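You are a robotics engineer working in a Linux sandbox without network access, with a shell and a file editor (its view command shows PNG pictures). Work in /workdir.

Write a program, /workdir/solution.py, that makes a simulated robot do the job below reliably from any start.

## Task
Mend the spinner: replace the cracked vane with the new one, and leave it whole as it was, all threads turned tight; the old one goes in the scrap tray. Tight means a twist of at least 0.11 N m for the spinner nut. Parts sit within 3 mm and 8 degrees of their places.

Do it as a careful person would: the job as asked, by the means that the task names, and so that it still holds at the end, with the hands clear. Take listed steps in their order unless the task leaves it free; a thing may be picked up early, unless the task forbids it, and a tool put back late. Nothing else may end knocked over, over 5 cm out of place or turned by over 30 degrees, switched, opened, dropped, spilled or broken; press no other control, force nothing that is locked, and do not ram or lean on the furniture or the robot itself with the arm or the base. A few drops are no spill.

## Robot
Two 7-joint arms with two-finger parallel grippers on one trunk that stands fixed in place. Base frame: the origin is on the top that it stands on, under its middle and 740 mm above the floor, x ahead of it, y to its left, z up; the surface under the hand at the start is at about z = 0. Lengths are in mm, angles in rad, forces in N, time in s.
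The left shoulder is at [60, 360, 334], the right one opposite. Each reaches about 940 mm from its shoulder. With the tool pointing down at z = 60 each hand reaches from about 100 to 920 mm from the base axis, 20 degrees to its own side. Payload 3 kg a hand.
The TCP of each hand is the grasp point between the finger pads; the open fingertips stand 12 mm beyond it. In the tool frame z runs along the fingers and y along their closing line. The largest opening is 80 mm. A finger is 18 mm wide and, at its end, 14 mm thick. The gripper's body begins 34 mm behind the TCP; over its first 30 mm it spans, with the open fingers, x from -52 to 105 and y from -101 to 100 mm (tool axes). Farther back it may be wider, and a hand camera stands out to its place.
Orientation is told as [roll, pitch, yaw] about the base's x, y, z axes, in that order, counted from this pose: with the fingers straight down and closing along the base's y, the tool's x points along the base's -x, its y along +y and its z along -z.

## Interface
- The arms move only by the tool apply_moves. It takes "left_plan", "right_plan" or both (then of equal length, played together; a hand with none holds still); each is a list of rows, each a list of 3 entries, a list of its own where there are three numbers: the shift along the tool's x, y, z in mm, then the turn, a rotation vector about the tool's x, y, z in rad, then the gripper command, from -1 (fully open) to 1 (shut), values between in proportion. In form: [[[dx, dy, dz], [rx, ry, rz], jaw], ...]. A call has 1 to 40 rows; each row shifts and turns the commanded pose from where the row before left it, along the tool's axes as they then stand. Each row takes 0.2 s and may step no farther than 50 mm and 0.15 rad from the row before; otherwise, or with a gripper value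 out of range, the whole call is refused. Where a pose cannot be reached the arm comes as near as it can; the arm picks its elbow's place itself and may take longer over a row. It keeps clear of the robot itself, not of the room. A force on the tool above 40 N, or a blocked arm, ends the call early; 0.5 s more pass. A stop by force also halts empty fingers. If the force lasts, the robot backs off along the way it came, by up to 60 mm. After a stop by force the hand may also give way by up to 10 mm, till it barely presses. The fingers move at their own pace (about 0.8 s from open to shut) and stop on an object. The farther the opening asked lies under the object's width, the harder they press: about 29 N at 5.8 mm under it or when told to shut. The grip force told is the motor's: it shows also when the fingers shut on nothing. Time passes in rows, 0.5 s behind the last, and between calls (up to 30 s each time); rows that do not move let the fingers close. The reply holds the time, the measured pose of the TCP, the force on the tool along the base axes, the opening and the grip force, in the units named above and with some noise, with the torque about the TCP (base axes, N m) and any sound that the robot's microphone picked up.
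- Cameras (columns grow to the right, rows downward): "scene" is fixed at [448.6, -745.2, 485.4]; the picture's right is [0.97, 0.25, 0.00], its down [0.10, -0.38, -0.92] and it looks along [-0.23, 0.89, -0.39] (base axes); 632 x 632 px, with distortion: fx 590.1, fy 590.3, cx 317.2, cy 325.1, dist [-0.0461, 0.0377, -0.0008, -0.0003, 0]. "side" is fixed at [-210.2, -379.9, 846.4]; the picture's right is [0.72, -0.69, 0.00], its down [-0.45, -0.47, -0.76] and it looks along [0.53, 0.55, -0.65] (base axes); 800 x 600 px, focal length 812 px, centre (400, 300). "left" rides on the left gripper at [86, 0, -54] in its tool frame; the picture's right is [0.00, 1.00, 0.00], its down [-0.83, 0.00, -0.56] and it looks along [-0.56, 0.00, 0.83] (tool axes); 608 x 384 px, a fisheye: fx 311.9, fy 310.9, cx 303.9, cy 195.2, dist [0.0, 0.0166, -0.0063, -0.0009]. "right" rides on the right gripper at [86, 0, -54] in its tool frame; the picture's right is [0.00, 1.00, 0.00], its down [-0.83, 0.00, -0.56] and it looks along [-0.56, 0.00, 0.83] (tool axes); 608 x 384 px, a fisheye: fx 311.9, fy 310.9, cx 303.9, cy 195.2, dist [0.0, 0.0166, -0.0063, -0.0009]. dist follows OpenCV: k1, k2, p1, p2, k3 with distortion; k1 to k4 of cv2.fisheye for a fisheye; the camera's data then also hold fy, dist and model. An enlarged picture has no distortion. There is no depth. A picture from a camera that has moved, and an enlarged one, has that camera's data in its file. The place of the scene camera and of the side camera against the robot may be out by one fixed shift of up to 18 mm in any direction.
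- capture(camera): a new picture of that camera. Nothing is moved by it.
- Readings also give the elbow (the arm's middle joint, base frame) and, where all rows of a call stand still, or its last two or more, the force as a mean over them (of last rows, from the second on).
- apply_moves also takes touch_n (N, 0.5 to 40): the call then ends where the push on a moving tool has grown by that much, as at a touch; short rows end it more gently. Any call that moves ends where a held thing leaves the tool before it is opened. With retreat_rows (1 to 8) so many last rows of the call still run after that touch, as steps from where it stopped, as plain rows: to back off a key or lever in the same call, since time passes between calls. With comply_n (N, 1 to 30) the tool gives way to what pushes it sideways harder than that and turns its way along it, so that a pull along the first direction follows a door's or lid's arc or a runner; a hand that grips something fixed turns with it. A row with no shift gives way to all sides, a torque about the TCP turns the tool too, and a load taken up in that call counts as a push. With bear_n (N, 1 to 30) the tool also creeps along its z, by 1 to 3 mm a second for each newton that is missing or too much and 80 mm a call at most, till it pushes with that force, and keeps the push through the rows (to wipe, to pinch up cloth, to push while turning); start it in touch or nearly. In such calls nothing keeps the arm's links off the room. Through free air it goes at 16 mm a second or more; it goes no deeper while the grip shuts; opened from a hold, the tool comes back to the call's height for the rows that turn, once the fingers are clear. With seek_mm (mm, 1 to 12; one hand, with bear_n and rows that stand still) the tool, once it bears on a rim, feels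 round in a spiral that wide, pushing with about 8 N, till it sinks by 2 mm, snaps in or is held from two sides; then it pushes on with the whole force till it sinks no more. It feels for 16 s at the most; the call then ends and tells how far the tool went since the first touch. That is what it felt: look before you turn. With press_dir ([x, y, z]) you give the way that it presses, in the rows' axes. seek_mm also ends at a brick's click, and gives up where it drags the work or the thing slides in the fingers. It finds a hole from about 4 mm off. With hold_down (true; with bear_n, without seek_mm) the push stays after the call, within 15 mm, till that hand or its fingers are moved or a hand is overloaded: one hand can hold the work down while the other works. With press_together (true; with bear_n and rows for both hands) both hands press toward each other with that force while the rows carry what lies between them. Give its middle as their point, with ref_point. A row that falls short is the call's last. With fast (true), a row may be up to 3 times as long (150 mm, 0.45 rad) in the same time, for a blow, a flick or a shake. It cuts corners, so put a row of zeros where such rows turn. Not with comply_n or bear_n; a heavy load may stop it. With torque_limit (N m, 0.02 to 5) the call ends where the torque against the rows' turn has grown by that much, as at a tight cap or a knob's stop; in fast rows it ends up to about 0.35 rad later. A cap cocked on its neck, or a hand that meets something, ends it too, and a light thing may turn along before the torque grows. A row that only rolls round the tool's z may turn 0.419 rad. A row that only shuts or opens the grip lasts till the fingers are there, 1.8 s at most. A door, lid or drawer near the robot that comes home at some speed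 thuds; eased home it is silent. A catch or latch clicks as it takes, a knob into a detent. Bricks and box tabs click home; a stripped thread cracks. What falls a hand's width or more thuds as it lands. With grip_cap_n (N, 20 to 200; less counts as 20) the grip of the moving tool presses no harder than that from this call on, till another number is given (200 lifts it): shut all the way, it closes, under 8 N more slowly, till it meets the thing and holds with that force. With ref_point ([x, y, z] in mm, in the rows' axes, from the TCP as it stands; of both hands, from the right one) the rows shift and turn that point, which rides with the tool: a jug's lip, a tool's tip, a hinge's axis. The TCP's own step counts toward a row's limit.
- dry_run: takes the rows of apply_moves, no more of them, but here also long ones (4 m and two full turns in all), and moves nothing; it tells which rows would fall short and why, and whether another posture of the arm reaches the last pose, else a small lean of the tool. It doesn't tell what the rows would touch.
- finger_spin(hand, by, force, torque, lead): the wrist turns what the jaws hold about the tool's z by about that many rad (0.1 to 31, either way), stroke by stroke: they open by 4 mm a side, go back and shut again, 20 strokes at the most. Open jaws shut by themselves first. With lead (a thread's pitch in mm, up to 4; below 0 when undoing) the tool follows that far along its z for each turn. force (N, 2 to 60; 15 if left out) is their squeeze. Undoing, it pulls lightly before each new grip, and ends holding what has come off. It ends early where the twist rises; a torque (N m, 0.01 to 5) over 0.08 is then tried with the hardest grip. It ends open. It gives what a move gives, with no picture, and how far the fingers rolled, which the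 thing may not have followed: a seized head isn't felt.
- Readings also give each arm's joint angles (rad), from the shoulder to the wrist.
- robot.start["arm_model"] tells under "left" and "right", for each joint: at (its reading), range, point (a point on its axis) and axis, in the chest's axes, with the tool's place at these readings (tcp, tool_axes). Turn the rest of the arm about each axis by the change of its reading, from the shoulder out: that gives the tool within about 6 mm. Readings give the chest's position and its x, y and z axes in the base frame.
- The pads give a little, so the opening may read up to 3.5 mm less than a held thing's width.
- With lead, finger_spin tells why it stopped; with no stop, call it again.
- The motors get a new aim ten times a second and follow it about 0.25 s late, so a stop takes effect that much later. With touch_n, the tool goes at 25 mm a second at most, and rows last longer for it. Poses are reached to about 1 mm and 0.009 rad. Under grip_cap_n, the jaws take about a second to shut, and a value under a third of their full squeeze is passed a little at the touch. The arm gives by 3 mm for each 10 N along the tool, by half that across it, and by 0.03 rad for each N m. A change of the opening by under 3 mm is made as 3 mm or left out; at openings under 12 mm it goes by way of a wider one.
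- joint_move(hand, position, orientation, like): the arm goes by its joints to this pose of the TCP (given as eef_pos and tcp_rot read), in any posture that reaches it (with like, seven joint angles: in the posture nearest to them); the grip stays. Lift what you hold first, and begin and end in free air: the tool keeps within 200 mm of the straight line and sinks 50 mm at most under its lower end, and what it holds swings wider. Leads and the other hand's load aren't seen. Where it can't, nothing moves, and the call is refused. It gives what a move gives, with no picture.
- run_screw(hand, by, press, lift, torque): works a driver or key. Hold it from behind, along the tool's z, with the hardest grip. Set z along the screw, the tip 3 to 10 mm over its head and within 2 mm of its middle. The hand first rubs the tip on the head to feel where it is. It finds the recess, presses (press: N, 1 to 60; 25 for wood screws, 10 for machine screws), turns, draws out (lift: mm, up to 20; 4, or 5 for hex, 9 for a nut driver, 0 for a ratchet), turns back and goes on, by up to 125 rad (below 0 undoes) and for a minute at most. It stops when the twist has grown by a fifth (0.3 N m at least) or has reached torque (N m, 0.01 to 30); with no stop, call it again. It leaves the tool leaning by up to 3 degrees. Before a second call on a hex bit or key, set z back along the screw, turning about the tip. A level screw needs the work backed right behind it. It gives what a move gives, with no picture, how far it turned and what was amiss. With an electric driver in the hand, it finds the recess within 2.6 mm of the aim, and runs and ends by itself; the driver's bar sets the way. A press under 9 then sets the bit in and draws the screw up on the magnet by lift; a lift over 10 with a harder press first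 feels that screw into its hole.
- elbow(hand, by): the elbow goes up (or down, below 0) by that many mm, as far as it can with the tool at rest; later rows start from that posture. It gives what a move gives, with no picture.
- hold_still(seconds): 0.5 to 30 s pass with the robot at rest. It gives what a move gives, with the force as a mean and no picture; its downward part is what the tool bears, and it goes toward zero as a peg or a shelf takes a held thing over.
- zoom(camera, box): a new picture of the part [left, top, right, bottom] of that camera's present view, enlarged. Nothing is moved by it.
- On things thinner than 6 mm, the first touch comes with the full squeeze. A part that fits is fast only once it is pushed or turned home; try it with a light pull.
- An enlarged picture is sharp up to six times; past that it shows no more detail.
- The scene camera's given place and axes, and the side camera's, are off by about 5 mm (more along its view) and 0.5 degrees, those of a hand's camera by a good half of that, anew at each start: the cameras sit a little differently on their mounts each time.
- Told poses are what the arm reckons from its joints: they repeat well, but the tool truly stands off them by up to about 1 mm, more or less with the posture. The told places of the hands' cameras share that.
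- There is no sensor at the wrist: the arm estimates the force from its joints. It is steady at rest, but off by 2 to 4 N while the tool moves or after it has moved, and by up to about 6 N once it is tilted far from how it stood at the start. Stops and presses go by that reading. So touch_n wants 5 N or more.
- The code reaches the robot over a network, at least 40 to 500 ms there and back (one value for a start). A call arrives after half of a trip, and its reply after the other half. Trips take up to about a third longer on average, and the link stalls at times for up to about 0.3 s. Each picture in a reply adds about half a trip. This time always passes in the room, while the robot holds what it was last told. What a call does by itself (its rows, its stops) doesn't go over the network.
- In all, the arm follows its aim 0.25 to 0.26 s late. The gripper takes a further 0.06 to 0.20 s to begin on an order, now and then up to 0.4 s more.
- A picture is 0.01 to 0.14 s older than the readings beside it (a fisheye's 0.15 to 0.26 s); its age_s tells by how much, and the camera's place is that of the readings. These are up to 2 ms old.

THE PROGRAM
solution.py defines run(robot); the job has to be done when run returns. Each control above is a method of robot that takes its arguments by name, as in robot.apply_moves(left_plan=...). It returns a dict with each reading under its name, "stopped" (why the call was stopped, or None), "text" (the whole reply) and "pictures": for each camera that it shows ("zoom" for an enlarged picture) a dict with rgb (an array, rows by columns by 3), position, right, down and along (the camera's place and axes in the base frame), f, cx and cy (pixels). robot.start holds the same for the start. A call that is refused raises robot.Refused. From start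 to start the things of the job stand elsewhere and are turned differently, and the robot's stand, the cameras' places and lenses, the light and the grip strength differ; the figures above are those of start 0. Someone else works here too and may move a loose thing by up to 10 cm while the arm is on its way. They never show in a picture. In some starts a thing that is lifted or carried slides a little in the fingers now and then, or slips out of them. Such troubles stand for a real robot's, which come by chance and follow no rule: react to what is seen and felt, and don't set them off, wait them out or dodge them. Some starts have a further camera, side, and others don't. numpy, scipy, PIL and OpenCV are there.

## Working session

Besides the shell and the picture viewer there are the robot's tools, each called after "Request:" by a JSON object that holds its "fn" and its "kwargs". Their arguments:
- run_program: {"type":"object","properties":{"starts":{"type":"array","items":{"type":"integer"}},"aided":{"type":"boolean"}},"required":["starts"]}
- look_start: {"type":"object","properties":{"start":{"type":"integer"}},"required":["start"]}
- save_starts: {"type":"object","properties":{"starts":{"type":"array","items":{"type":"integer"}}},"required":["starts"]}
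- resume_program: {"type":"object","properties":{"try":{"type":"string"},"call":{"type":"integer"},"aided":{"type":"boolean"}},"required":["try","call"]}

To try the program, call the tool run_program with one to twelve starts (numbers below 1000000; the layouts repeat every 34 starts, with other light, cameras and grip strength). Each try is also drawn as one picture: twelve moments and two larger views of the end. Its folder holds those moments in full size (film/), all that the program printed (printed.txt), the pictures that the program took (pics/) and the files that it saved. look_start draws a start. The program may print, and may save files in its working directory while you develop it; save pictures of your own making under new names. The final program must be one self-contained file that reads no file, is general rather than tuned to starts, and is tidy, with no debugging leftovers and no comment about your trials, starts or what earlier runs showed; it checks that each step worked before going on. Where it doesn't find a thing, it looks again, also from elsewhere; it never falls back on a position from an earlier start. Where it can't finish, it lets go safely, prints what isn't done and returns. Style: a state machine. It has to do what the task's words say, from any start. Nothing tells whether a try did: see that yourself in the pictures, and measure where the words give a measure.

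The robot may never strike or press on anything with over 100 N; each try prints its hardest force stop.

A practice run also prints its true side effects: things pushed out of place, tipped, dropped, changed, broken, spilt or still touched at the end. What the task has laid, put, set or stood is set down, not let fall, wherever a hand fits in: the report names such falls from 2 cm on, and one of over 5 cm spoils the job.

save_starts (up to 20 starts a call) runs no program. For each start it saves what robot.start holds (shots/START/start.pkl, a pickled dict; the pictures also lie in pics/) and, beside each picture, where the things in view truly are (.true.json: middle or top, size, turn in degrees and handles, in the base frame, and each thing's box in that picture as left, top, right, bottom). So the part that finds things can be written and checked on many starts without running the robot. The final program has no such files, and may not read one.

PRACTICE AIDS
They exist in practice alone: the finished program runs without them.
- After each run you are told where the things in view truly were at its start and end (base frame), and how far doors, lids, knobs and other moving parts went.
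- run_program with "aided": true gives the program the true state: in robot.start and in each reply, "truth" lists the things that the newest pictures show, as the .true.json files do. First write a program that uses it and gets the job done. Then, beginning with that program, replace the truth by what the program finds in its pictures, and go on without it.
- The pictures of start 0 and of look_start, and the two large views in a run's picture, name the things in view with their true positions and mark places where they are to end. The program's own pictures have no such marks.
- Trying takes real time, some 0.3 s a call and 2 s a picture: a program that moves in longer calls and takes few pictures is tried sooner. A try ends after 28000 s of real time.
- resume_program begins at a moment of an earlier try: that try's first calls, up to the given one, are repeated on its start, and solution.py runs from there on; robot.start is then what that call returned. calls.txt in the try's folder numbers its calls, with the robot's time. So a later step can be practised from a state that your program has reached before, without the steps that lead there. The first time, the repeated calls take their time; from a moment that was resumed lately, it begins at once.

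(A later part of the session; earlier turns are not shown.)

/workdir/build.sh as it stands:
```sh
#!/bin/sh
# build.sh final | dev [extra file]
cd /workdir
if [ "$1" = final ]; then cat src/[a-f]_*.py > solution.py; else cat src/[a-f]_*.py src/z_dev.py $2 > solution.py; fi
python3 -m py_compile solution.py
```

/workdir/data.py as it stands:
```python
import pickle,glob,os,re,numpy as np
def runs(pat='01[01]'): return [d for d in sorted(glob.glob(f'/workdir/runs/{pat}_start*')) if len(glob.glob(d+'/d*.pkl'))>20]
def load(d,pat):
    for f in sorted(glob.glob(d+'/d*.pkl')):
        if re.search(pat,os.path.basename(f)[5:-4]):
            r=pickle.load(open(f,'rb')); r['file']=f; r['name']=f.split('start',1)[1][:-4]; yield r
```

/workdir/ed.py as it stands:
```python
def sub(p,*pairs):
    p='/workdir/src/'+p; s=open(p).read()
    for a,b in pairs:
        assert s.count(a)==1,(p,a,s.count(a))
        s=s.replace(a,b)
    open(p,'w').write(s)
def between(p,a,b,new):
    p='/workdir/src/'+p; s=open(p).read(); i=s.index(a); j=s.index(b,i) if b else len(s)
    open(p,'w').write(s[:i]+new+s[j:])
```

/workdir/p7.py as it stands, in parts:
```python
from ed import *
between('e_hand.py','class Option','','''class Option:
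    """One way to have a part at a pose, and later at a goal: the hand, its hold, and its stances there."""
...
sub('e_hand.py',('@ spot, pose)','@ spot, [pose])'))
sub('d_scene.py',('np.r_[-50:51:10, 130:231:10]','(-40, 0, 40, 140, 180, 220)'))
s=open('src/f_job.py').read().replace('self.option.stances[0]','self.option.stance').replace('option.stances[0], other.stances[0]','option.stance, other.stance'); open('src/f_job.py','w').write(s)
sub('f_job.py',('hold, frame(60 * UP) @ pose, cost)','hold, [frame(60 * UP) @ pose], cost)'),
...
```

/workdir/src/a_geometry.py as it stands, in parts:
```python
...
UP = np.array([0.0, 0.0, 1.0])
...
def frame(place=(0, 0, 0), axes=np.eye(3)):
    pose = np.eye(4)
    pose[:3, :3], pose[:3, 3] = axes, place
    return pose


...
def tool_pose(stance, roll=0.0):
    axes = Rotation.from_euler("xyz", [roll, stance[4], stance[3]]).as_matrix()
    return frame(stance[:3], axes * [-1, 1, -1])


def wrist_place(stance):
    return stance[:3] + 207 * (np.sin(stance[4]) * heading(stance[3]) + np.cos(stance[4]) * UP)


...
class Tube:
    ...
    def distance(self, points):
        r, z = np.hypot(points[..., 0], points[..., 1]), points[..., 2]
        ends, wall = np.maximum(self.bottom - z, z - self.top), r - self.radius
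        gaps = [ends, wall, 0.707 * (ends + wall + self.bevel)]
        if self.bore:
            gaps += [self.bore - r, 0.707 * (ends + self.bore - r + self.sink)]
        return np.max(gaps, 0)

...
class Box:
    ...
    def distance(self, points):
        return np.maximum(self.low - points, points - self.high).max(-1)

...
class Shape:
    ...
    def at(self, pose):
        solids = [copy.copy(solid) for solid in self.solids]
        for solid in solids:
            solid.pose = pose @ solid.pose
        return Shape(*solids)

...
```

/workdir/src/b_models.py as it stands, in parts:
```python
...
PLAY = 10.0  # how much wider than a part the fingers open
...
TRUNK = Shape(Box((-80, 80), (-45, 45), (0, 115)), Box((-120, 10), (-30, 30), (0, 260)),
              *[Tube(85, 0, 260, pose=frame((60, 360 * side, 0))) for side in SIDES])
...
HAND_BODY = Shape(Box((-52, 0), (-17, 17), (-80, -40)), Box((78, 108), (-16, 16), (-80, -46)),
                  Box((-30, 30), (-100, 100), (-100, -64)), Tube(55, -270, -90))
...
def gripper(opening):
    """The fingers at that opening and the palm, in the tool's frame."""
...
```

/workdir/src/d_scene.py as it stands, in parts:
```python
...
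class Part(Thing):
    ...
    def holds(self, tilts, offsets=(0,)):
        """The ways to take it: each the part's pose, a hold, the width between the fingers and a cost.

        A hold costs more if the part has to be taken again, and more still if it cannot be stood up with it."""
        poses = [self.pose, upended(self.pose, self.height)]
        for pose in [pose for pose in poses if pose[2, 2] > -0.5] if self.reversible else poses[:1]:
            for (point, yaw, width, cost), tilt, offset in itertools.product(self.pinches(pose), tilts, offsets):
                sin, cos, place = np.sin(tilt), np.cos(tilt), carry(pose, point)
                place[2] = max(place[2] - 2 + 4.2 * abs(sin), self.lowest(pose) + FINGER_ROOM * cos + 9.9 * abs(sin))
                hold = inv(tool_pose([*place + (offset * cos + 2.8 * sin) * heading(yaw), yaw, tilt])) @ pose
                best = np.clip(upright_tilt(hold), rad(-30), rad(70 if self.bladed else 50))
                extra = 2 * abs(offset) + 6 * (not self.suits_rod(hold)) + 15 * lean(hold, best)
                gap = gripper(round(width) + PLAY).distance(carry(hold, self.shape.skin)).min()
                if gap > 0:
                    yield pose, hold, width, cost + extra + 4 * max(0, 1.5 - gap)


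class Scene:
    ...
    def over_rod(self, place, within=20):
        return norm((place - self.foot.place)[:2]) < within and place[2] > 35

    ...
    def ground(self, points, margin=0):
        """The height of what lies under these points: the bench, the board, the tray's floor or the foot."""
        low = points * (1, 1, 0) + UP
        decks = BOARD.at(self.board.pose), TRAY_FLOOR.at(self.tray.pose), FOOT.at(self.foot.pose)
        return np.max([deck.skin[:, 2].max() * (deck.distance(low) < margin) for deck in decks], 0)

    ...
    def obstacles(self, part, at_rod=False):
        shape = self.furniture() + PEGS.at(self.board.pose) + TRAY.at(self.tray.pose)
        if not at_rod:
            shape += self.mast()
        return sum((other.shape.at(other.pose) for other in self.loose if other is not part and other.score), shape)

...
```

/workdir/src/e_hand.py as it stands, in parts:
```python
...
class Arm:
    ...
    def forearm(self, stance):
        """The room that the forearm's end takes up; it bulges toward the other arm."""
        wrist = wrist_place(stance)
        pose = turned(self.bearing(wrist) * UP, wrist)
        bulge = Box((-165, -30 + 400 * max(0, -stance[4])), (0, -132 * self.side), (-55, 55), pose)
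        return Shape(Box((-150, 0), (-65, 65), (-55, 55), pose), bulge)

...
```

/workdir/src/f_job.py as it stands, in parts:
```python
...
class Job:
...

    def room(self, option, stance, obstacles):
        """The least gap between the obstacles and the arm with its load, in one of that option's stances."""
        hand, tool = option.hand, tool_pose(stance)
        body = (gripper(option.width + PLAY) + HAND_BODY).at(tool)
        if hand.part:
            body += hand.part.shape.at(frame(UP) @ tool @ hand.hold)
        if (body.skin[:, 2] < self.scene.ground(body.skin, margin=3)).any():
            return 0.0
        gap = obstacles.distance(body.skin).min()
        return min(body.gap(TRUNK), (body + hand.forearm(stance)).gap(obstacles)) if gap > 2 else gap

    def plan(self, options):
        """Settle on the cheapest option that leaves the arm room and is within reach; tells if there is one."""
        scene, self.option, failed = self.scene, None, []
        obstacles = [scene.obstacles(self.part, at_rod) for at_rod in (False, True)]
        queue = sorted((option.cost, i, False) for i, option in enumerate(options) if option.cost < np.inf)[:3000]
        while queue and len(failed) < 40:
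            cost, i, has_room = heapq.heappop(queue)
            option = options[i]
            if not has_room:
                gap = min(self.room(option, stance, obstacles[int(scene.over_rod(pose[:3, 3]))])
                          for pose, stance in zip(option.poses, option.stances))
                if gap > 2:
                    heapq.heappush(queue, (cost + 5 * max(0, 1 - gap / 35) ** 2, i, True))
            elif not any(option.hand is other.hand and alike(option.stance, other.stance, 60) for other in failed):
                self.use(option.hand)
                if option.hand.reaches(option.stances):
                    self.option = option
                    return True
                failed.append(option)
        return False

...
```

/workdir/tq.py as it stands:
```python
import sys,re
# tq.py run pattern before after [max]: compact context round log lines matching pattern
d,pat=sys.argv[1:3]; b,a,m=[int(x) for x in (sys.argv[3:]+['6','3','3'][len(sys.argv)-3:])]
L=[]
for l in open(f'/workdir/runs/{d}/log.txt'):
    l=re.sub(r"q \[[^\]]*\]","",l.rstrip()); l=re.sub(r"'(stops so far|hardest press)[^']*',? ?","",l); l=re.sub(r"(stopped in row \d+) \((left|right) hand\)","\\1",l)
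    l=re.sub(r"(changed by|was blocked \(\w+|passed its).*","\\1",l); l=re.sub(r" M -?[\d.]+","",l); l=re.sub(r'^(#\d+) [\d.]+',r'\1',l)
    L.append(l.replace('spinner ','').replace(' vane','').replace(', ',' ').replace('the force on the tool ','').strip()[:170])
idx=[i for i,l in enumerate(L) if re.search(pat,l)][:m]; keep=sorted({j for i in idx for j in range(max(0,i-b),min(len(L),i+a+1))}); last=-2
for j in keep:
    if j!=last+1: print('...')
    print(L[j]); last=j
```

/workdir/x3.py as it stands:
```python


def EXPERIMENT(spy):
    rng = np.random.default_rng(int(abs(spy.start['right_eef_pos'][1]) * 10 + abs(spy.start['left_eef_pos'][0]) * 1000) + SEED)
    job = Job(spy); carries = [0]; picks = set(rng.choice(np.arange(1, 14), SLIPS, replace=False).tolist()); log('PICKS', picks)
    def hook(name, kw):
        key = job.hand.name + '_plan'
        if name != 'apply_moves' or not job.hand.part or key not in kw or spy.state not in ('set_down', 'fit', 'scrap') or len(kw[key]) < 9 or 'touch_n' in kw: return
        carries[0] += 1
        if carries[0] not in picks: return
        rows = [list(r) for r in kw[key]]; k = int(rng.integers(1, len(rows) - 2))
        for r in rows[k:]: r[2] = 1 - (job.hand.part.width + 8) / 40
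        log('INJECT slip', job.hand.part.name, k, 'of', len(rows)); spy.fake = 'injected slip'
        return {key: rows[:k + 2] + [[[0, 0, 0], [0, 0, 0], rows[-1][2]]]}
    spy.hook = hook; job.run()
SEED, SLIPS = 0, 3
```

```bash
cd /workdir && python3 - <<'EOF'
from ed import *
sub('e_hand.py',
 ("""        bulge = Box((-165, -30 + 400 * max(0, -stance[4])), (0, -132 * self.side), (-55, 55), pose)
""","""        bulge = Box((-165, -30), (0, -132 * self.side), (-55, 55), pose)
"""))
between('f_job.py','    def room(self','    def plan(self','''    def crowding(self, option, stance, obstacles):
        """What it costs that the arm with its load comes near to things in that stance; endless if it meets one."""
        scene, hand, tool = self.scene, option.hand, tool_pose(stance)
        body = (gripper(option.width + PLAY) + HAND_BODY).at(tool)
        if hand.part:
            body += hand.part.shape.at(frame(UP) @ tool @ hand.hold)
        if (body.skin[:, 2] < scene.ground(body.skin)).any() or obstacles.distance(body.skin).min() < 2:
            return np.inf
        gap = min(body.gap(TRUNK), (body + hand.forearm(stance)).gap(obstacles))
        by_ledge = (body.skin[:, 2] < scene.ground(body.skin, margin=5)).any()
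        by_rod = stance[4] < -0.1 and stance[2] < 100 and scene.over_rod(wrist_place(stance), 160)
        return 5 * max(0, 1 - gap / 35) ** 2 + 15 * by_ledge + 15 * by_rod if gap > 2 else np.inf

''')
sub('f_job.py',
 ("""                gap = min(self.room(option, stance, obstacles[int(scene.over_rod(pose[:3, 3]))])
                          for pose, stance in zip(option.poses, option.stances))
                if gap > 2:
                    heapq.heappush(queue, (cost + 5 * max(0, 1 - gap / 35) ** 2, i, True))
""","""                cost += max(self.crowding(option, stance, obstacles[int(scene.over_rod(pose[:3, 3]))])
                            for pose, stance in zip(option.poses, option.stances))
                if cost < np.inf:
                    heapq.heappush(queue, (cost, i, True))
"""))
EOF
./build.sh final; (python3 n26.py 0 > my/mc0.txt & python3 n26.py 1 > my/mc1.txt; wait); for i in 0 1; do grep -E '^(bad|hi)' my/mc$i.txt | cut -c1-220; done
```

```text
bad 34,44,64,70,92,94,102,110,118,134,148,166,170,172,178,184,190,222,258,262,274,288,306,346,352,376,384,386,430,440,456,464,466,468,476
hi 19
bad 3,11,13,35,39,51,53,61,73,105,109,139,163,181,193,207,215,273,301,305,307,309,317,353,381,389,419,445
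hi 16
```

```bash
cd /workdir && python3 - <<'EOF'
from ed import *
sub('d_scene.py',("if gap > 0:\n                    yield pose, hold, width, cost + extra + 4 * max(0, 1.5 - gap)","if gap > -1.5:\n                    yield pose, hold, width, cost + extra + 4 * max(0, 1.5 - gap) ** 2"))
EOF
./build.sh final; python3 n26.py 0 34,64,178,184,456,3,11,207,301,445 | cut -c1-150
```

```text
3 0 vane up [260.  84.  32.] None
11 0 nut up [269. 157.  19.] None
34 1 vane up [129.  52.  32.] None
64 3 nut stuck [284.  48.  25.] None
178 8 washer stuck [194. 107.  26.] None
184 9 washer up [358.  76.  16.] None
207 10 vane down [253.   3.  32.] None
301 15 nut lying [325.  94.  25.] None
445 22 washer up [196. 146.  16.] None
456 22 vane lying [171.  89.  23.] None
[('nut lying', 1), ('nut lying FAIL', 1), ('nut stuck', 1), ('nut stuck FAIL', 1), ('nut up', 1), ('nut up FAIL', 1), ('vane down', 1), ('vane down FA
bad 3,11,34,64,178,184,207,301,445,456
hi 0
```

```bash
cd /workdir && head -5 nt.py; cp old/solution_019.py solution.py; python3 n26.py 0 34,64,178,184,456,3,11,207,301,445 | cut -c1-150 | head -10; ./build.sh final
```

```text
import glob as _g
for _f in sorted(_g.glob('/workdir/src/[a-f]_*.py')): exec(compile(open(_f).read(),_f,'exec'))
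from data import *
import time
np.set_printoptions(suppress=True,linewidth=200)
3 0 vane up [260.  84.  32.] None
11 0 nut up [269. 157.  19.] None
34 1 vane up [129.  52.  32.] None
64 3 nut stuck [284.  48.  25.] None
178 8 washer stuck [194. 107.  26.] None
184 9 washer up [358.  76.  16.] None
207 10 vane down [253.   3.  32.] None
301 15 nut lying [325.  94.  25.] None
445 22 washer up [196. 146.  16.] None
456 22 vane lying [171.  89.  23.] None
```

```bash
cd /workdir && sed -i "s#_g.glob('/workdir/src/\[a-f\]_\*.py')#_g.glob(__import__('os').environ.get('SRC','/workdir/src')+'/[a-f]_*.py')#" nt.py && head -2 nt.py && SRC=/workdir/old/src6 python3 n26.py 0 34,64,178,184,456,3,11,207,301,445 | cut -c1-150 | head -10
```

```text
import glob as _g
for _f in sorted(_g.glob(__import__('os').environ.get('SRC','/workdir/src')+'/[a-f]_*.py')): exec(compile(open(_f).read(),_f,'exec'))
3 0 vane up [260.  84.  32.] None
11 0 nut up [269. 157.  19.] None
34 1 vane up [129.  52.  32.] None
64 3 nut stuck [284.  48.  25.] None
178 8 washer stuck [194. 107.  26.] None
184 9 washer up [358.  76.  16.] None
207 10 vane down [253.   3.  32.] None
301 15 nut lying [325.  94.  25.] None
445 22 washer up [196. 146.  16.] None
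456 22 vane lying [171.  89.  23.] None
```

```bash
cd /workdir && ./build.sh dev x3.py
```

```text
(no output)
```

Request:
{"fn": "run_program", "kwargs": {"starts": [80,81,82,83,84,85,86,87,88,89,90,91], "aided": true}}

```text
start 80: the program ran to its end; ended at 1232 s after 527 calls; force stops 0; side effects: none; picture: runs/022_start80/film.png
truly, at the start (base frame, mm): spinner foot middle [126.0, 30.0, 108.0], turned -86.0 degrees; red vane middle [126.0, 30.0, 62.0], turned -86.0 degrees; vane spacer middle [126.0, 30.0, 89.0], turned -86.0 degrees; new vane middle [313.0, 315.0, 29.0], turned -88.0 degrees; vane spacer middle [126.0, 30.0, 143.0], turned -86.0 degrees; green vane middle [126.0, 30.0, 170.0], turned -86.0 degrees; thrust washer middle [126.0, 30.0, 194.0], turned -86.0 degrees; spinner nut middle [126.0, 30.0, 208.0], turned -86.0 degrees; cracked vane middle [126.0, 30.0, 116.0], turned -86.0 degrees; scrap top [315.0, -165.0, 4.0], turned -103.0 degrees; spinner leaflet middle [570.0, 59.0, 133.0], turned -88.0 degrees; vane board middle [313.0, 315.0, 12.0], turned -88.0 degrees
truly, at the end (base frame, mm): spinner foot middle [125.0, 29.0, 108.0], turned -87.0 degrees; red vane middle [125.0, 28.0, 62.0], turned -87.0 degrees; vane spacer middle [125.0, 28.0, 89.0], turned -87.0 degrees; new vane middle [125.0, 28.0, 116.0], turned -87.0 degrees; vane spacer middle [125.0, 29.0, 143.0], turned -97.0 degrees; green vane middle [125.0, 29.0, 170.0], turned -87.0 degrees; thrust washer middle [125.0, 29.0, 194.0], turned -142.0 degrees; spinner nut middle [125.0, 29.0, 208.0], turned -149.0 degrees; cracked vane middle [319.0, -162.0, 24.0], turned -69.0 degrees; scrap top [315.0, -165.0, 4.0], turned -103.0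 degrees; vane board middle [313.0, 315.0, 12.0], turned -88.0 degrees
set_down: the washer slipped out of the fingers
fit: the new vane slipped out of the fingers
set_down: injected slip
The spinner is mended.

start 81: the program ran to its end; ended at 495 s after 302 calls; force stops 0; side effects: none; picture: runs/022_start81/film.png
truly, at the start (base frame, mm): spinner foot middle [221.0, 78.0, 108.0], turned -89.0 degrees; red vane middle [221.0, 78.0, 62.0], turned -89.0 degrees; vane spacer middle [221.0, 78.0, 89.0], turned -89.0 degrees; new vane middle [315.0, 310.0, 29.0], turned -89.0 degrees; vane spacer middle [221.0, 78.0, 143.0], turned -89.0 degrees; green vane middle [221.0, 78.0, 170.0], turned -89.0 degrees; thrust washer middle [221.0, 78.0, 194.0], turned -89.0 degrees; spinner nut middle [221.0, 78.0, 208.0], turned -89.0 degrees; cracked vane middle [221.0, 78.0, 116.0], turned -89.0 degrees; scrap top [342.0, -164.0, 4.0], turned -91.0 degrees; spinner leaflet middle [565.0, 48.0, 133.0], turned -89.0 degrees; vane board middle [314.0, 310.0, 12.0], turned -89.0 degrees
truly, at the end (base frame, mm): spinner foot middle [220.0, 77.0, 108.0], turned -86.0 degrees; red vane middle [219.0, 77.0, 62.0], turned -86.0 degrees; vane spacer middle [219.0, 77.0, 89.0], turned -86.0 degrees; new vane middle [322.0, 307.0, 34.0], turned -100.0 degrees; vane spacer middle [426.0, 375.0, 16.0], turned -20.0 degrees; green vane middle [350.0, 127.0, 20.0], turned -100.0 degrees; thrust washer middle [314.0, 187.0, 14.0], turned -71.0 degrees; spinner nut middle [201.0, -75.0, 7.0], turned -25.0 degrees; cracked vane middle [346.0, -163.0, 24.0], turned -50.0 degrees; scrap top [342.0, -164.0, 4.0], turned -91.0 degrees; vane board middle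 [314.0, 310.0, 12.0], turned -89.0 degrees
set_down: the washer slipped out of the fingers
fit: the new vane slipped out of the fingers
fit: the new vane slipped out of the fingers
The new vane is nowhere to be seen.
Not done: the new vane is not in its place; the spacer is not in its place; the green vane is not in its place; the washer is not in its place; the nut is not screwed tight

start 82: the program ran to its end; ended at 833 s after 379 calls; force stops 0; side effects: none; picture: runs/022_start82/film.png
truly, at the start (base frame, mm): spinner foot middle [254.0, 27.0, 108.0], turned -115.0 degrees; red vane middle [254.0, 27.0, 62.0], turned -115.0 degrees; vane spacer middle [254.0, 27.0, 89.0], turned -115.0 degrees; new vane middle [342.0, 345.0, 29.0], turned -98.0 degrees; vane spacer middle [254.0, 27.0, 143.0], turned -115.0 degrees; green vane middle [254.0, 27.0, 170.0], turned -115.0 degrees; thrust washer middle [254.0, 27.0, 194.0], turned -115.0 degrees; spinner nut middle [254.0, 27.0, 208.0], turned -115.0 degrees; cracked vane middle [254.0, 27.0, 116.0], turned -115.0 degrees; scrap top [307.0, -190.0, 4.0], turned -86.0 degrees; spinner leaflet middle [549.0, 48.0, 133.0], turned -98.0 degrees
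truly, at the end (base frame, mm): spinner foot middle [255.0, 28.0, 108.0], turned -116.0 degrees; red vane middle [255.0, 28.0, 62.0], turned -116.0 degrees; vane spacer middle [255.0, 28.0, 89.0], turned -116.0 degrees; new vane middle [255.0, 27.0, 116.0], turned -116.0 degrees; vane spacer middle [256.0, 27.0, 143.0], turned -134.0 degrees; green vane middle [256.0, 27.0, 170.0], turned -114.0 degrees; thrust washer middle [256.0, 28.0, 194.0], turned -102.0 degrees; spinner nut middle [255.0, 28.0, 208.0], turned 172.0 degrees; cracked vane middle [310.0, -189.0, 24.0], turned -70.0 degrees; scrap top [307.0, -190.0, 4.0], turned -86.0 degrees; vane board middle [342.0, 345.0, 12.0], turned -98.0 degrees
set_down: the nut slipped out of the fingers
set_down: the green vane slipped out of the fingers
set_down: the green vane slipped out of the fingers
grasp: the green vane is not between the fingers
The spinner is mended.

start 83: the program ran to its end; ended at 647 s after 354 calls; force stops 0; side effects: none; picture: runs/022_start83/film.png
truly, at the start (base frame, mm): spinner foot middle [345.0, 107.0, 108.0], turned -53.0 degrees; red vane middle [345.0, 107.0, 62.0], turned -53.0 degrees; vane spacer middle [345.0, 107.0, 89.0], turned -53.0 degrees; new vane middle [306.0, 338.0, 29.0], turned -88.0 degrees; vane spacer middle [345.0, 107.0, 143.0], turned -53.0 degrees; green vane middle [345.0, 107.0, 170.0], turned -53.0 degrees; thrust washer middle [345.0, 107.0, 194.0], turned -53.0 degrees; spinner nut middle [345.0, 107.0, 208.0], turned -53.0 degrees; cracked vane middle [345.0, 107.0, 116.0], turned -53.0 degrees; scrap top [342.0, -209.0, 4.0], turned -87.0 degrees; spinner leaflet middle [561.0, 80.0, 133.0], turned -88.0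 degrees
truly, at the end (base frame, mm): spinner foot middle [346.0, 107.0, 108.0], turned -52.0 degrees; red vane middle [346.0, 107.0, 62.0], turned -52.0 degrees; vane spacer middle [346.0, 107.0, 89.0], turned -52.0 degrees; new vane middle [426.0, 208.0, 10.0], turned -90.0 degrees; vane spacer middle [424.0, 400.0, 16.0], turned -10.0 degrees; green vane middle [201.0, 74.0, 20.0], turned -130.0 degrees; thrust washer middle [201.0, 148.0, 5.0], turned -20.0 degrees; spinner nut middle [226.0, 1.0, 7.0], turned -22.0 degrees; cracked vane middle [345.0, -205.0, 24.0], turned -60.0 degrees; scrap top [342.0, -209.0, 4.0], turned -87.0 degrees; vane board middle [305.0, 340.0, 12.0], turned -88.0 degrees; scrap tray middle [342.0, -209.0, 15.0], turned -87.0 degrees
scrap: the cracked vane slipped out of the fingers
fit: the new vane slipped out of the fingers
set_down: the new vane slipped out of the fingers
approach: no hand can get at the new vane
approach: no hand can get at the new vane
approach: no hand can get at the new vane
grasp: stopped in row 5 (left hand): the force on the tool changed by as much as was asked; the commanded pose now lies on the row's line, as far along as the tool got
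grasp: stopped in row 5 (left hand): the force on the tool changed by as much as was asked; the commanded pose now lies on the row's line, as far along as the tool got
grasp: stopped in row 5 (left hand): the force on the tool changed by as much as was asked; the commanded pose now lies on the row's line, as far along as the tool got
approach: no hand can get at the new vane
approach: no hand can get at the new vane
approach: no hand can get at the new vane
grasp: stopped in row 5 (left hand): the force on the tool changed by as much as was asked; the commanded pose now lies on the row's line, as far along as the tool got
approach: no hand can get at the new vane
grasp: stopped in row 5 (left hand): the force on the tool changed by as much as was asked; the commanded pose now lies on the row's line, as far along as the tool got
grasp: stopped in row 5 (left hand): the force on the tool changed by as much as was asked; the commanded pose now lies on the row's line, as far along as the tool got
approach: no hand can get at the new vane
approach: no hand can get at the new vane
approach: no hand can get at the new vane
The new vane is nowhere to be seen.
Not done: the new vane is not in its place; the spacer is not in its place; the green vane is not in its place; the washer is not in its place; the nut is not screwed tight

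start 84: the program ran to its end; ended at 777 s after 441 calls; force stops 0; side effects: none; picture: runs/022_start84/film.png
truly, at the start (base frame, mm): spinner foot middle [242.0, 113.0, 108.0], turned -84.0 degrees; red vane middle [242.0, 113.0, 62.0], turned -84.0 degrees; vane spacer middle [242.0, 113.0, 89.0], turned -84.0 degrees; new vane middle [314.0, 311.0, 29.0], turned -87.0 degrees; vane spacer middle [242.0, 113.0, 143.0], turned -84.0 degrees; green vane middle [242.0, 113.0, 170.0], turned -84.0 degrees; thrust washer middle [242.0, 113.0, 194.0], turned -84.0 degrees; spinner nut middle [242.0, 113.0, 208.0], turned -84.0 degrees; cracked vane middle [242.0, 113.0, 116.0], turned -84.0 degrees; scrap top [323.0, -211.0, 4.0], turned -75.0 degrees; spinner leaflet middle [572.0, 57.0, 133.0], turned -87.0 degrees; vane board middle [313.0, 311.0, 12.0], turned -87.0 degrees
truly, at the end (base frame, mm): spinner foot middle [240.0, 112.0, 108.0], turned -85.0 degrees; red vane middle [240.0, 112.0, 62.0], turned -85.0 degrees; vane spacer middle [240.0, 112.0, 89.0], turned -85.0 degrees; new vane middle [240.0, 112.0, 116.0], turned -85.0 degrees; vane spacer middle [241.0, 111.0, 143.0], turned 167.0 degrees; green vane middle [240.0, 112.0, 170.0], turned -85.0 degrees; thrust washer middle [240.0, 112.0, 194.0], turned -104.0 degrees; spinner nut middle [240.0, 112.0, 208.0], turned -43.0 degrees; cracked vane middle [329.0, -207.0, 24.0], turned -89.0 degrees; scrap top [323.0, -211.0, 4.0], turned -75.0 degrees; vane board middle [313.0, 311.0, 12.0], turned -87.0 degrees; scrap tray middle [323.0, -211.0, 15.0], turned -75.0 degrees
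approach: stopped in row 25 (right hand): the arm was blocked (hand on something outside); the commanded pose is now the measured one
set_down: the spacer slipped out of the fingers
set_down: the spacer slipped out of the fingers
fit: the spacer slipped out of the fingers
fit: the green vane slipped out of the fingers
The spinner is mended.

start 85: the program ran to its end; ended at 581 s after 352 calls; force stops 0; side effects: none; picture: runs/022_start85/film.png
truly, at the start (base frame, mm): spinner foot middle [353.0, 11.0, 108.0], turned -48.0 degrees; red vane middle [353.0, 11.0, 62.0], turned -48.0 degrees; vane spacer middle [353.0, 11.0, 89.0], turned -48.0 degrees; new vane middle [309.0, 268.0, 29.0], turned -87.0 degrees; vane spacer middle [353.0, 11.0, 143.0], turned -48.0 degrees; green vane middle [353.0, 11.0, 170.0], turned -48.0 degrees; thrust washer middle [353.0, 11.0, 194.0], turned -48.0 degrees; spinner nut middle [353.0, 11.0, 208.0], turned -48.0 degrees; cracked vane middle [353.0, 11.0, 116.0], turned -48.0 degrees; scrap top [306.0, -220.0, 4.0], turned -95.0 degrees; spinner leaflet middle [567.0, 13.0, 133.0], turned -88.0 degrees; scrap tray middle [306.0, -220.0, 15.0], turned -95.0 degrees
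truly, at the end (base frame, mm): spinner foot middle [354.0, 11.0, 108.0], turned -49.0 degrees; red vane middle [354.0, 11.0, 62.0], turned -49.0 degrees; vane spacer middle [354.0, 11.0, 89.0], turned -49.0 degrees; new vane middle [354.0, 11.0, 116.0], turned -49.0 degrees; vane spacer middle [354.0, 11.0, 143.0], turned 2.0 degrees; green vane middle [354.0, 11.0, 170.0], turned -49.0 degrees; thrust washer middle [354.0, 11.0, 194.0], turned -1.0 degrees; spinner nut middle [354.0, 11.0, 208.0], turned -13.0 degrees; cracked vane middle [309.0, -218.0, 24.0], turned -60.0 degrees; scrap top [306.0, -220.0, 4.0], turned -95.0 degrees; vane board middle [309.0, 268.0, 12.0], turned -87.0 degrees; scrap tray middle [306.0, -220.0, 15.0], turned -95.0 degrees
fit: the spacer slipped out of the fingers
fit: the spacer slipped out of the fingers
fit: the washer slipped out of the fingers
The spinner is mended.

start 86: the program ran to its end; ended at 688 s after 327 calls; force stops 0; side effects: none; picture: runs/022_start86/film.png
truly, at the start (base frame, mm): spinner foot middle [202.0, 34.0, 108.0], turned -51.0 degrees; red vane middle [202.0, 34.0, 62.0], turned -51.0 degrees; vane spacer middle [202.0, 34.0, 89.0], turned -51.0 degrees; new vane middle [299.0, 332.0, 29.0], turned -90.0 degrees; vane spacer middle [202.0, 34.0, 143.0], turned -51.0 degrees; green vane middle [202.0, 34.0, 170.0], turned -51.0 degrees; thrust washer middle [202.0, 34.0, 194.0], turned -51.0 degrees; spinner nut middle [202.0, 34.0, 208.0], turned -51.0 degrees; cracked vane middle [202.0, 34.0, 116.0], turned -51.0 degrees; scrap top [323.0, -193.0, 4.0], turned -97.0 degrees; spinner leaflet middle [545.0, 66.0, 133.0], turned -90.0 degrees
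truly, at the end (base frame, mm): spinner foot middle [202.0, 35.0, 108.0], turned -49.0 degrees; red vane middle [202.0, 35.0, 62.0], turned -49.0 degrees; vane spacer middle [202.0, 35.0, 89.0], turned -49.0 degrees; new vane middle [202.0, 35.0, 116.0], turned 131.0 degrees; vane spacer middle [202.0, 35.0, 143.0], turned -131.0 degrees; green vane middle [202.0, 34.0, 170.0], turned -50.0 degrees; thrust washer middle [202.0, 34.0, 194.0], turned -89.0 degrees; spinner nut middle [202.0, 35.0, 208.0], turned 42.0 degrees; cracked vane middle [326.0, -193.0, 24.0], turned -60.0 degrees; scrap top [323.0, -193.0, 4.0], turned -97.0 degrees; vane board middle [298.0, 332.0, 12.0], turned -90.0 degrees
set_down: the nut slipped out of the fingers
set_down: the washer slipped out of the fingers
set_down: the spacer slipped out of the fingers
The spinner is mended.

start 87: the program ran to its end; ended at 535 s after 295 calls; force stops 0; side effects: none; picture: runs/022_start87/film.png
truly, at the start (base frame, mm): spinner foot middle [310.0, -6.0, 108.0], turned -83.0 degrees; red vane middle [310.0, -6.0, 62.0], turned -83.0 degrees; vane spacer middle [310.0, -6.0, 89.0], turned -83.0 degrees; new vane middle [315.0, 278.0, 29.0], turned -89.0 degrees; vane spacer middle [310.0, -6.0, 143.0], turned -83.0 degrees; green vane middle [310.0, -6.0, 170.0], turned -83.0 degrees; thrust washer middle [310.0, -6.0, 194.0], turned -83.0 degrees; spinner nut middle [310.0, -6.0, 208.0], turned -83.0 degrees; cracked vane middle [310.0, -6.0, 116.0], turned -83.0 degrees; scrap top [347.0, -235.0, 4.0], turned -94.0 degrees; spinner leaflet middle [563.0, 14.0, 133.0], turned -90.0 degrees; scrap tray middle [347.0, -235.0, 15.0], turned -94.0 degrees
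truly, at the end (base frame, mm): spinner foot middle [310.0, -6.0, 108.0], turned -84.0 degrees; red vane middle [310.0, -6.0, 62.0], turned -84.0 degrees; vane spacer middle [310.0, -6.0, 89.0], turned -84.0 degrees; new vane middle [310.0, -6.0, 116.0], turned -84.0 degrees; vane spacer middle [310.0, -6.0, 143.0], turned -80.0 degrees; green vane middle [310.0, -6.0, 170.0], turned -84.0 degrees; thrust washer middle [310.0, -6.0, 194.0], turned -103.0 degrees; spinner nut middle [310.0, -6.0, 208.0], turned -26.0 degrees; cracked vane middle [349.0, -236.0, 24.0], turned -61.0 degrees; scrap top [347.0, -235.0, 4.0], turned -94.0 degrees; vane board middle [315.0, 278.0, 12.0], turned -90.0 degrees; scrap tray middle [347.0, -235.0, 15.0], turned -94.0 degrees
set_down: the spacer slipped out of the fingers
fit: the green vane slipped out of the fingers
The spinner is mended.

start 88: the program ran to its end; ended at 689 s after 391 calls; force stops 0; side effects: none; picture: runs/022_start88/film.png
truly, at the start (base frame, mm): spinner foot middle [329.0, 115.0, 108.0], turned -53.0 degrees; red vane middle [329.0, 115.0, 62.0], turned -53.0 degrees; vane spacer middle [329.0, 115.0, 89.0], turned -53.0 degrees; new vane middle [341.0, 396.0, 29.0], turned -97.0 degrees; vane spacer middle [329.0, 115.0, 143.0], turned -53.0 degrees; green vane middle [329.0, 115.0, 170.0], turned -53.0 degrees; thrust washer middle [329.0, 115.0, 194.0], turned -53.0 degrees; spinner nut middle [329.0, 115.0, 208.0], turned -53.0 degrees; cracked vane middle [329.0, 115.0, 116.0], turned -53.0 degrees; scrap top [314.0, -170.0, 4.0], turned -76.0 degrees; spinner leaflet middle [552.0, 101.0, 133.0], turned -97.0 degrees; vane board middle [341.0, 396.0, 12.0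], turned -97.0 degrees
truly, at the end (base frame, mm): spinner foot middle [327.0, 116.0, 108.0], turned -51.0 degrees; red vane middle [327.0, 116.0, 62.0], turned -51.0 degrees; vane spacer middle [327.0, 116.0, 89.0], turned -51.0 degrees; new vane middle [327.0, 116.0, 116.0], turned -45.0 degrees; vane spacer middle [327.0, 116.0, 143.0], turned -45.0 degrees; green vane middle [327.0, 116.0, 170.0], turned -45.0 degrees; thrust washer middle [327.0, 116.0, 194.0], turned -53.0 degrees; spinner nut middle [327.0, 116.0, 208.0], turned -41.0 degrees; cracked vane middle [315.0, -168.0, 24.0], turned -15.0 degrees; scrap top [314.0, -170.0, 4.0], turned -76.0 degrees; vane board middle [341.0, 396.0, 12.0], turned -97.0 degrees
set_down: the spacer slipped out of the fingers
fit: the green vane slipped out of the fingers
fit: the green vane slipped out of the fingers
The spinner is mended.

start 89: the program ran to its end; ended at 574 s after 303 calls; force stops 0; side effects: none; picture: runs/022_start89/film.png
truly, at the start (base frame, mm): spinner foot middle [184.0, 100.0, 108.0], turned -55.0 degrees; red vane middle [184.0, 100.0, 62.0], turned -55.0 degrees; vane spacer middle [184.0, 100.0, 89.0], turned -55.0 degrees; new vane middle [331.0, 354.0, 29.0], turned -94.0 degrees; vane spacer middle [184.0, 100.0, 143.0], turned -55.0 degrees; green vane middle [184.0, 100.0, 170.0], turned -55.0 degrees; thrust washer middle [184.0, 100.0, 194.0], turned -55.0 degrees; spinner nut middle [184.0, 100.0, 208.0], turned -55.0 degrees; cracked vane middle [184.0, 100.0, 116.0], turned -55.0 degrees; scrap top [329.0, -183.0, 4.0], turned -80.0 degrees; spinner leaflet middle [556.0, 70.0, 133.0], turned -95.0 degrees; vane board middle [331.0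, 354.0, 12.0], turned -94.0 degrees; scrap tray middle [329.0, -183.0, 15.0], turned -80.0 degrees
truly, at the end (base frame, mm): spinner foot middle [184.0, 100.0, 108.0], turned -54.0 degrees; red vane middle [184.0, 99.0, 62.0], turned -54.0 degrees; vane spacer middle [184.0, 99.0, 89.0], turned -54.0 degrees; new vane middle [184.0, 100.0, 116.0], turned 126.0 degrees; vane spacer middle [184.0, 99.0, 143.0], turned -64.0 degrees; green vane middle [249.0, 133.0, 18.0], turned -64.0 degrees; thrust washer middle [201.0, -49.0, 5.0], turned -52.0 degrees; spinner nut middle [299.0, -27.0, 7.0], turned -11.0 degrees; cracked vane middle [334.0, -182.0, 24.0], turned -51.0 degrees; scrap top [329.0, -183.0, 4.0], turned -80.0 degrees; vane board middle [331.0, 354.0, 12.0], turned -94.0 degrees
set_down: the nut slipped out of the fingers
fit: the green vane slipped out of the fingers
approach: no hand can get at the green vane
The green vane is nowhere to be seen.
Not done: the green vane is not in its place; the washer is not in its place; the nut is not screwed tight

start 90: the program ran to its end; ended at 717 s after 426 calls; force stops 0; side effects: none; picture: runs/022_start90/film.png
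truly, at the start (base frame, mm): spinner foot middle [206.0, 109.0, 108.0], turned -118.0 degrees; red vane middle [206.0, 109.0, 62.0], turned -118.0 degrees; vane spacer middle [206.0, 109.0, 89.0], turned -118.0 degrees; new vane middle [336.0, 344.0, 29.0], turned -95.0 degrees; vane spacer middle [206.0, 109.0, 143.0], turned -118.0 degrees; green vane middle [206.0, 109.0, 170.0], turned -118.0 degrees; thrust washer middle [206.0, 109.0, 194.0], turned -118.0 degrees; spinner nut middle [206.0, 109.0, 208.0], turned -118.0 degrees; cracked vane middle [206.0, 109.0, 116.0], turned -118.0 degrees; scrap top [290.0, -165.0, 4.0], turned -99.0 degrees; spinner leaflet middle [555.0, 56.0, 133.0], turned -96.0 degrees; scrap tray middle [290.0, -165.0, 15.0], turned -99.0 degrees
truly, at the end (base frame, mm): spinner foot middle [203.0, 105.0, 108.0], turned -110.0 degrees; red vane middle [203.0, 105.0, 62.0], turned -110.0 degrees; vane spacer middle [203.0, 105.0, 89.0], turned -110.0 degrees; new vane middle [203.0, 105.0, 116.0], turned -110.0 degrees; vane spacer middle [203.0, 105.0, 143.0], turned -115.0 degrees; green vane middle [203.0, 105.0, 170.0], turned -110.0 degrees; thrust washer middle [203.0, 105.0, 194.0], turned -143.0 degrees; spinner nut middle [203.0, 105.0, 208.0], turned -9.0 degrees; cracked vane middle [295.0, -164.0, 24.0], turned -63.0 degrees; scrap top [290.0, -165.0, 4.0], turned -99.0 degrees; vane board middle [336.0, 345.0, 12.0], turned -95.0 degrees
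lift: the nut slipped out of the fingers
set_down: the nut slipped out of the fingers
set_down: the cracked vane slipped out of the fingers
fit: the nut slipped out of the fingers
grasp: the fingers did not close on the nut
fit: the nut did not slide down the rod
The spinner is mended.

start 91: the program ran to its end; ended at 603 s after 293 calls; force stops 0; side effects: none; picture: runs/022_start91/film.png
truly, at the start (base frame, mm): spinner foot middle [185.0, 23.0, 108.0], turned -116.0 degrees; red vane middle [185.0, 23.0, 62.0], turned -116.0 degrees; vane spacer middle [185.0, 23.0, 89.0], turned -116.0 degrees; new vane middle [306.0, 352.0, 29.0], turned -87.0 degrees; vane spacer middle [185.0, 23.0, 143.0], turned -116.0 degrees; green vane middle [185.0, 23.0, 170.0], turned -116.0 degrees; thrust washer middle [185.0, 23.0, 194.0], turned -116.0 degrees; spinner nut middle [185.0, 23.0, 208.0], turned -116.0 degrees; cracked vane middle [185.0, 23.0, 116.0], turned -116.0 degrees; scrap top [349.0, -216.0, 4.0], turned -101.0 degrees; spinner leaflet middle [563.0, 97.0, 133.0], turned -88.0 degrees; scrap tray middle [349.0, -216.0, 15.0], turned -101.0 degrees
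truly, at the end (base frame, mm): spinner foot middle [186.0, 25.0, 108.0], turned -116.0 degrees; red vane middle [185.0, 25.0, 62.0], turned -116.0 degrees; vane spacer middle [185.0, 25.0, 89.0], turned -116.0 degrees; new vane middle [186.0, 25.0, 116.0], turned -116.0 degrees; vane spacer middle [186.0, 24.0, 143.0], turned -55.0 degrees; green vane middle [186.0, 25.0, 170.0], turned -116.0 degrees; thrust washer middle [186.0, 25.0, 194.0], turned -88.0 degrees; spinner nut middle [186.0, 25.0, 208.0], turned -71.0 degrees; cracked vane middle [350.0, -215.0, 24.0], turned -102.0 degrees; scrap top [349.0, -216.0, 4.0], turned -101.0 degrees; vane board middle [306.0, 352.0, 12.0], turned -87.0 degrees; scrap tray middle [349.0, -216.0, 15.0], turned -101.0 degrees
set_down: the washer slipped out of the fingers
set_down: the spacer slipped out of the fingers
The spinner is mended.
```

```bash
cd /workdir && python3 tq.py 022_start84 'blocked' 12 4 1 | cut -c1-220; grep -n 'blocked' runs/022_start84/log.txt | head -1 | cut -c1-400; echo; python3 tq.py 022_start88 'skew' 0 0 20 | tail -8 | cut -c1-200; grep -E '>>.*(red vane|green vane|new vane)' runs/022_start88/log.txt | tail -8 | sed 's/spinner //g; s/ vane//g; s/, / /g' | cut -c1-250
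```

```text
...
@176 inspect spacer True [548.8 -273.9 35.8] y49.5 t0.4 ERR [-0.2 0.1 -0.2] hold [-0.9 0.2 13.2] sh [0.67]
#177 r [549.3 -274.5 16.6] [-0.004 0.0 2.094] F [-1.3 0.2 -1.0] o 17.2
>> spacer [549 -274 11 38 0]
#178 r [549.6 -274.5 13.1] [-0.004 0.0 2.094] F [-1.2 -0.4 -0.4] o 17.2
>> spacer [549 -274 7 38 0]
lower -0.492860954747286
#179 r [549.5 -274.4 13.0] [0.002 0.003 2.089] F [-1.5 0.7 -0.6] o 27.0
#180 r [549.0 -274.1 63.1] [0.002 0.004 2.088] F [0.9 0.8 -3.2] o 27.0
@181 locate spacer [548.4 -275.3 1.7] y49.5 t0.8 ERR [-0.6 -0.3 1.7] score 0.31 sh [0.32 0.4 0.37]
== approach spacer
plan ('right' 4.1 [[548 -276 16 -80 45]])
#183 r [549.0 -274.1 63.0] [0.002 0.004 2.088] F [0.8 0.8 -3.2] o 27.0
#184 r [547.1 -274.7 291.2] [-0.002 0.464 0.009] F [0.5 -0.9 -2.3] o 27.0  ['the right wrist leant on something up to 35 N' 'stopped in row 25: the arm was blocked (hand
!! TROUBLE stopped in row 25: the arm was blocked (hand
== recover spacer
#185 r [547.1 -274.6 291.2] [0.0 0.464 0.009] F [0.5 -0.7 -2.3] o 27.0  ['the right wrist leant on something up to 10 N' ]
#186 r [547.1 -274.6 291.2] [0.0 0.464 0.009] F [0.5 -0.8 -2.3] o 27.0  ['the right wrist leant on something up to 10 N' ]
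282:#184 335.4 r [547.1, -274.7, 291.2] [-0.002, 0.464, 0.009] F [0.5, -0.9, -2.3] M -0.01 o 27.0 q [0.0, 0.2, 0.1, 1.9, 0.0, 1.5, 0.1] ['the right wrist leant on something, up to 35 N', 'stops so far: 1', 'stopped in row 25 (right hand): the arm was blocked (hand on something outside); the commanded pose is now the']

...
@144 skew new 0.1 sh [0.69 0.83]
...
@320 skew green 0.2 sh [0.68 0.81]
...
@387 skew red -7.8 sh [0.62 0.61]
@387 skew new -1.9 sh [0.68 0.67]
@387 skew green -2.0 sh [0.59 0.58]
      >> green [296 425 29 -86 2]
      >> green [295 425 29 -86 0]
      >> green [296 425 64 -85 0]
      >> green [351 129 251 -48 0]
      >> green [328 116 252 -43 0]
      >> green [328 117 241 -43 0]
      >> green [328 116 171 -43 0]
      >> foot [327 116 108 -51 0]; red [327 116 62 -51 0]; low spacer [327 116 89 -51 0]; new [327 116 116 -45 0]; spacer [327 116 143 -45 0]; green [327 116 170 -45 0]; thrust washer [327 116 194 -53 0]; nut [327 116 208 -41 0]
```

```bash
cd /workdir && python3 tq.py 022_start81 'INJECT slip new' 0 14 2 | tail -16 | cut -c1-200; grep -E 'candidates new|locate new' runs/022_start81/log.txt | tail -42 | grep -E 'locate' | sed 's/ vane//; s/, / /g' | cut -c1-150 | head -14; cat n4.py
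```

```text
...
INJECT slip new 2 of 20
#180 l [315.1 309.0 188.4] [0.001 0.785 -0.372] F [2.6 0.1 0.9] o 29.4
>> new [322 307 34 -100 29]
!! TROUBLE the new slipped out of the fingers
== recover new
#181 l [315.1 309.0 188.2] [0.001 0.785 -0.372] F [2.4 0.1 1.0] o 32.5
#182 l [315.1 309.0 188.2] [0.001 0.785 -0.372] F [2.4 -0.1 0.9] o 32.5
== search new
@183 candidates new [[321 306 29] [329 366 29] [315 246 20]] sh [0.53]
@184 locate new [302.9 313.4 23.3] y78.1 t85.1 ERR [0.5 2.7 -9.0] true tilt 29 score 0.00 sh [0.25 0.28 0.45]
@185 locate new [332.2 364.6 4.4] y78.2 t2.9 ERR [9.3 58.0 -9.6] true tilt 29 score 0.00 sh [0.1 0.1 0.34]
@186 locate new [312.4 261.4 9.6] y80.0 t2.1 ERR [-9.8 -44.9 -4.4] true tilt 29 score 0.00 sh [0.15 0.25 0.23]
== search new
plan ('left' 0.3 [[354 306 290 0 34]])
#188 l [354.6 306.0 290.5] [-0.003 0.595 0.0] F [1.7 0.2 -0.5] o 32.5
   @217 locate new [302.4 311.5 23.5] y78.5 t82.2 ERR [-0.2 0.5 -7.8] true tilt 29 score 0.00 sh [0.22 0.25 0.73]
   @218 locate new [316.9 360.2 31.2] y73.9 t79.2 ERR [13.2 46.2 1.0] true tilt 29 score 0.00 sh [0.25 0.26 0.34]
   @219 locate new [308.9 257.9 13.1] y76.9 t2.2 ERR [-13.5 -48.4 -0.9] true tilt 29 score 0.00 sh [0.12 0.06 0.4]
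   @223 locate new [320.9 307.1 4.6] y83.8 t3.6 ERR [-1.6 -1.1 -9.4] true tilt 29 score 0.13 sh [0.13 0.09 0.56]
   @224 locate new [316.6 271.1 8.1] y85.4 t2.8 ERR [-4.6 -36.4 -5.9] true tilt 29 score 0.00 sh [0.19 0.11 0.28]
   @225 locate new [320.0 338.7 6.0] y82.1 t8.1 ERR [0.3 30.1 -8.2] true tilt 29 score 0.00 sh [0.11 0.08 0.33]
   @229 locate new [303.3 310.4 23.6] y81.0 t87.5 ERR [1.0 0.0 -9.5] true tilt 29 score 0.00 sh [0.31 0.3 0.49]
   @241 locate new [371.4 -600.8 21.6] y115.4 t88.0 ERR [31.4 -916.6 -11.7] true tilt 29 score 0.00 sh [0.09 0.12 0.31]
   @242 locate new [366.0 -534.9 21.9] y5.1 t76.0 ERR [47.6 -861.0 -7.2] true tilt 29 score 0.00 sh [0.13 0.08 0.29]
   @246 locate new [364.4 -629.0 3.1] y143.4 t2.7 ERR [43.3 -936.4 -10.9] true tilt 29 score 0.00 sh [0.18 0.13 0.34]
   @247 locate new [389.4 -564.0 17.5] y65.3 t82.7 ERR [49.8 -862.0 -14.0] true tilt 29 score 0.00 sh [0.08 0.11 0.3]
   @248 locate new [432.6 -567.6 15.9] y87.8 t80.0 ERR [91.0 -872.8 -14.6] true tilt 29 score 0.00 sh [0.1 0.08 0.31]
   @249 locate new [441.8 -661.5 21.8] y88.9 t87.1 ERR [99.9 -967.7 -11.1] true tilt 29 score 0.00 sh [0.16 0.18 0.2]
   @261 locate new [319.1 308.5 9.8] y80.3 t6.1 ERR [-1.5 -0.1 -4.3] true tilt 29 score 0.16 sh [0.19 0.25 0.64]
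from nt import *
import sys
ims=[]
for a in sys.argv[1:]:
    d,idx=a.split(':'); idx=[int(x) for x in idx.split(',')]
    for i,h,v,r in pics('runs/'+d):
        if i in idx: ims.append(label(masked(v),d[4:]+' '+str(i)))
sheet(ims,2 if len(ims)<5 else 3 if len(ims)<7 else 4,700 if len(ims)<5 else 500 if len(ims)<7 else 390)
```

```bash
cd /workdir && rm -f my/s1.png; grep -E 'locate new' runs/022_start83/log.txt | tail -30 | sed 's/ vane//; s/, / /g' | cut -c1-130 | awk 'NR%5==1'; grep -E 'plan \(' runs/022_start83/log.txt | tail -22 | grep -v ' 290,' | cut -c1-100;  grep -E 'locate green' runs/022_start89/log.txt | tail -22 | sed 's/ vane//; s/, / /g' | cut -c1-130 | head -8; grep -E '>>.*green' runs/022_start89/log.txt | tail -1 | cut -c1-200; python3 n4.py 022_start81:184,261; ls runs/022_start83/film
```

```text
   @192 locate new [408.0 209.5 9.7] y89.6 t89.8 ERR [2.0 1.4 -0.2] true tilt 90 score 0.63 sh [0.82 0.16 0.76]
   @230 locate new [408.7 208.2 10.2] y89.8 t90.3 ERR [2.7 0.1 0.1] true tilt 90 score 0.57 sh [0.33 0.26 0.69]
   @270 locate new [339.6 -611.0 25.2] y94.7 t97.7 ERR [-66.8 -816.3 12.5] true tilt 90 score 0.00 sh [0.11 0.18 0.39]
   @280 locate new [409.2 207.6 10.7] y89.6 t90.0 ERR [3.2 -0.5 0.7] true tilt 90 score 0.46 sh [0.28 0.11 0.65]
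   @322 locate new [406.5 209.1 8.8] y89.7 t90.1 ERR [0.5 1.0 -1.3] true tilt 90 score 0.59 sh [0.34 0.18 0.75]
   @348 locate new [398.2 -612.4 22.1] y98.6 t95.9 ERR [-8.0 -817.8 10.1] true tilt 90 score 0.00 sh [0.13 0.16 0.34]
   plan ('left', 33.1, [[448, 206, 17, -180, 30]])
   plan ('left', 36.5, [[445, 207, 17, -180, 30]])
   plan ('left', 26.4, [[446, 207, 15, 0, -12]])
   plan ('left', 29.2, [[449, 207, 15, 0, -12]])
   plan ('left', 45.1, [[448, 207, 17, -180, 30]])
   plan ('left', 38.4, [[446, 207, 15, 0, -12]])
   @215 locate green [192.1 93.3 35.6] y3.3 t91.8 ERR [-57.8 -19.7 17.0] true tilt 116 score 0.00 sh [0.15 0.17 0.23]
   @223 locate green [230.6 125.0 15.4] y-63.5 t100.4 ERR [-0.9 1.0 -6.2] true tilt 116 score 0.28 sh [0.32 0.17 0.73]
   @224 locate green [231.8 174.4 40.0] y-67.3 t178.3 ERR [-17.3 40.8 2.0] true tilt 116 score 0.00 sh [0.2 0.2 0.33]
   @225 locate green [265.3 90.0 44.0] y-65.6 t176.5 ERR [15.2 -42.4 6.1] true tilt 116 score 0.00 sh [0.19 0.2 0.33]
   @226 locate green [200.9 111.0 38.1] y-133.3 t88.5 ERR [-33.5 -35.6 20.7] true tilt 116 score 0.00 sh [0.12 0.1 0.17]
   @230 locate green [253.6 133.7 40.6] y-151.4 t175.4 ERR [3.1 1.2 2.7] true tilt 116 score 0.00 sh [0.21 0.18 0.53]
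   @234 locate green [273.8 29.5 23.6] y-66.1 t100.1 ERR [42.9 -95.9 2.1] true tilt 116 score 0.00 sh [0.09 0.21 0.18]
   @238 locate green [211.3 166.9 24.3] y-62.5 t86.5 ERR [-19.8 42.7 7.5] true tilt 116 score 0.00 sh [0.18 0.15 0.3]
      >> green vane [249, 133, 18, -64, 116]
00_0s.png
01_22s.png
02_50s.png
03_90s.png
04_118s.png
05_151s.png
06_199s.png
07_249s.png
08_309s.png
09_428s.png
10_529s.png
11_647s.png
```

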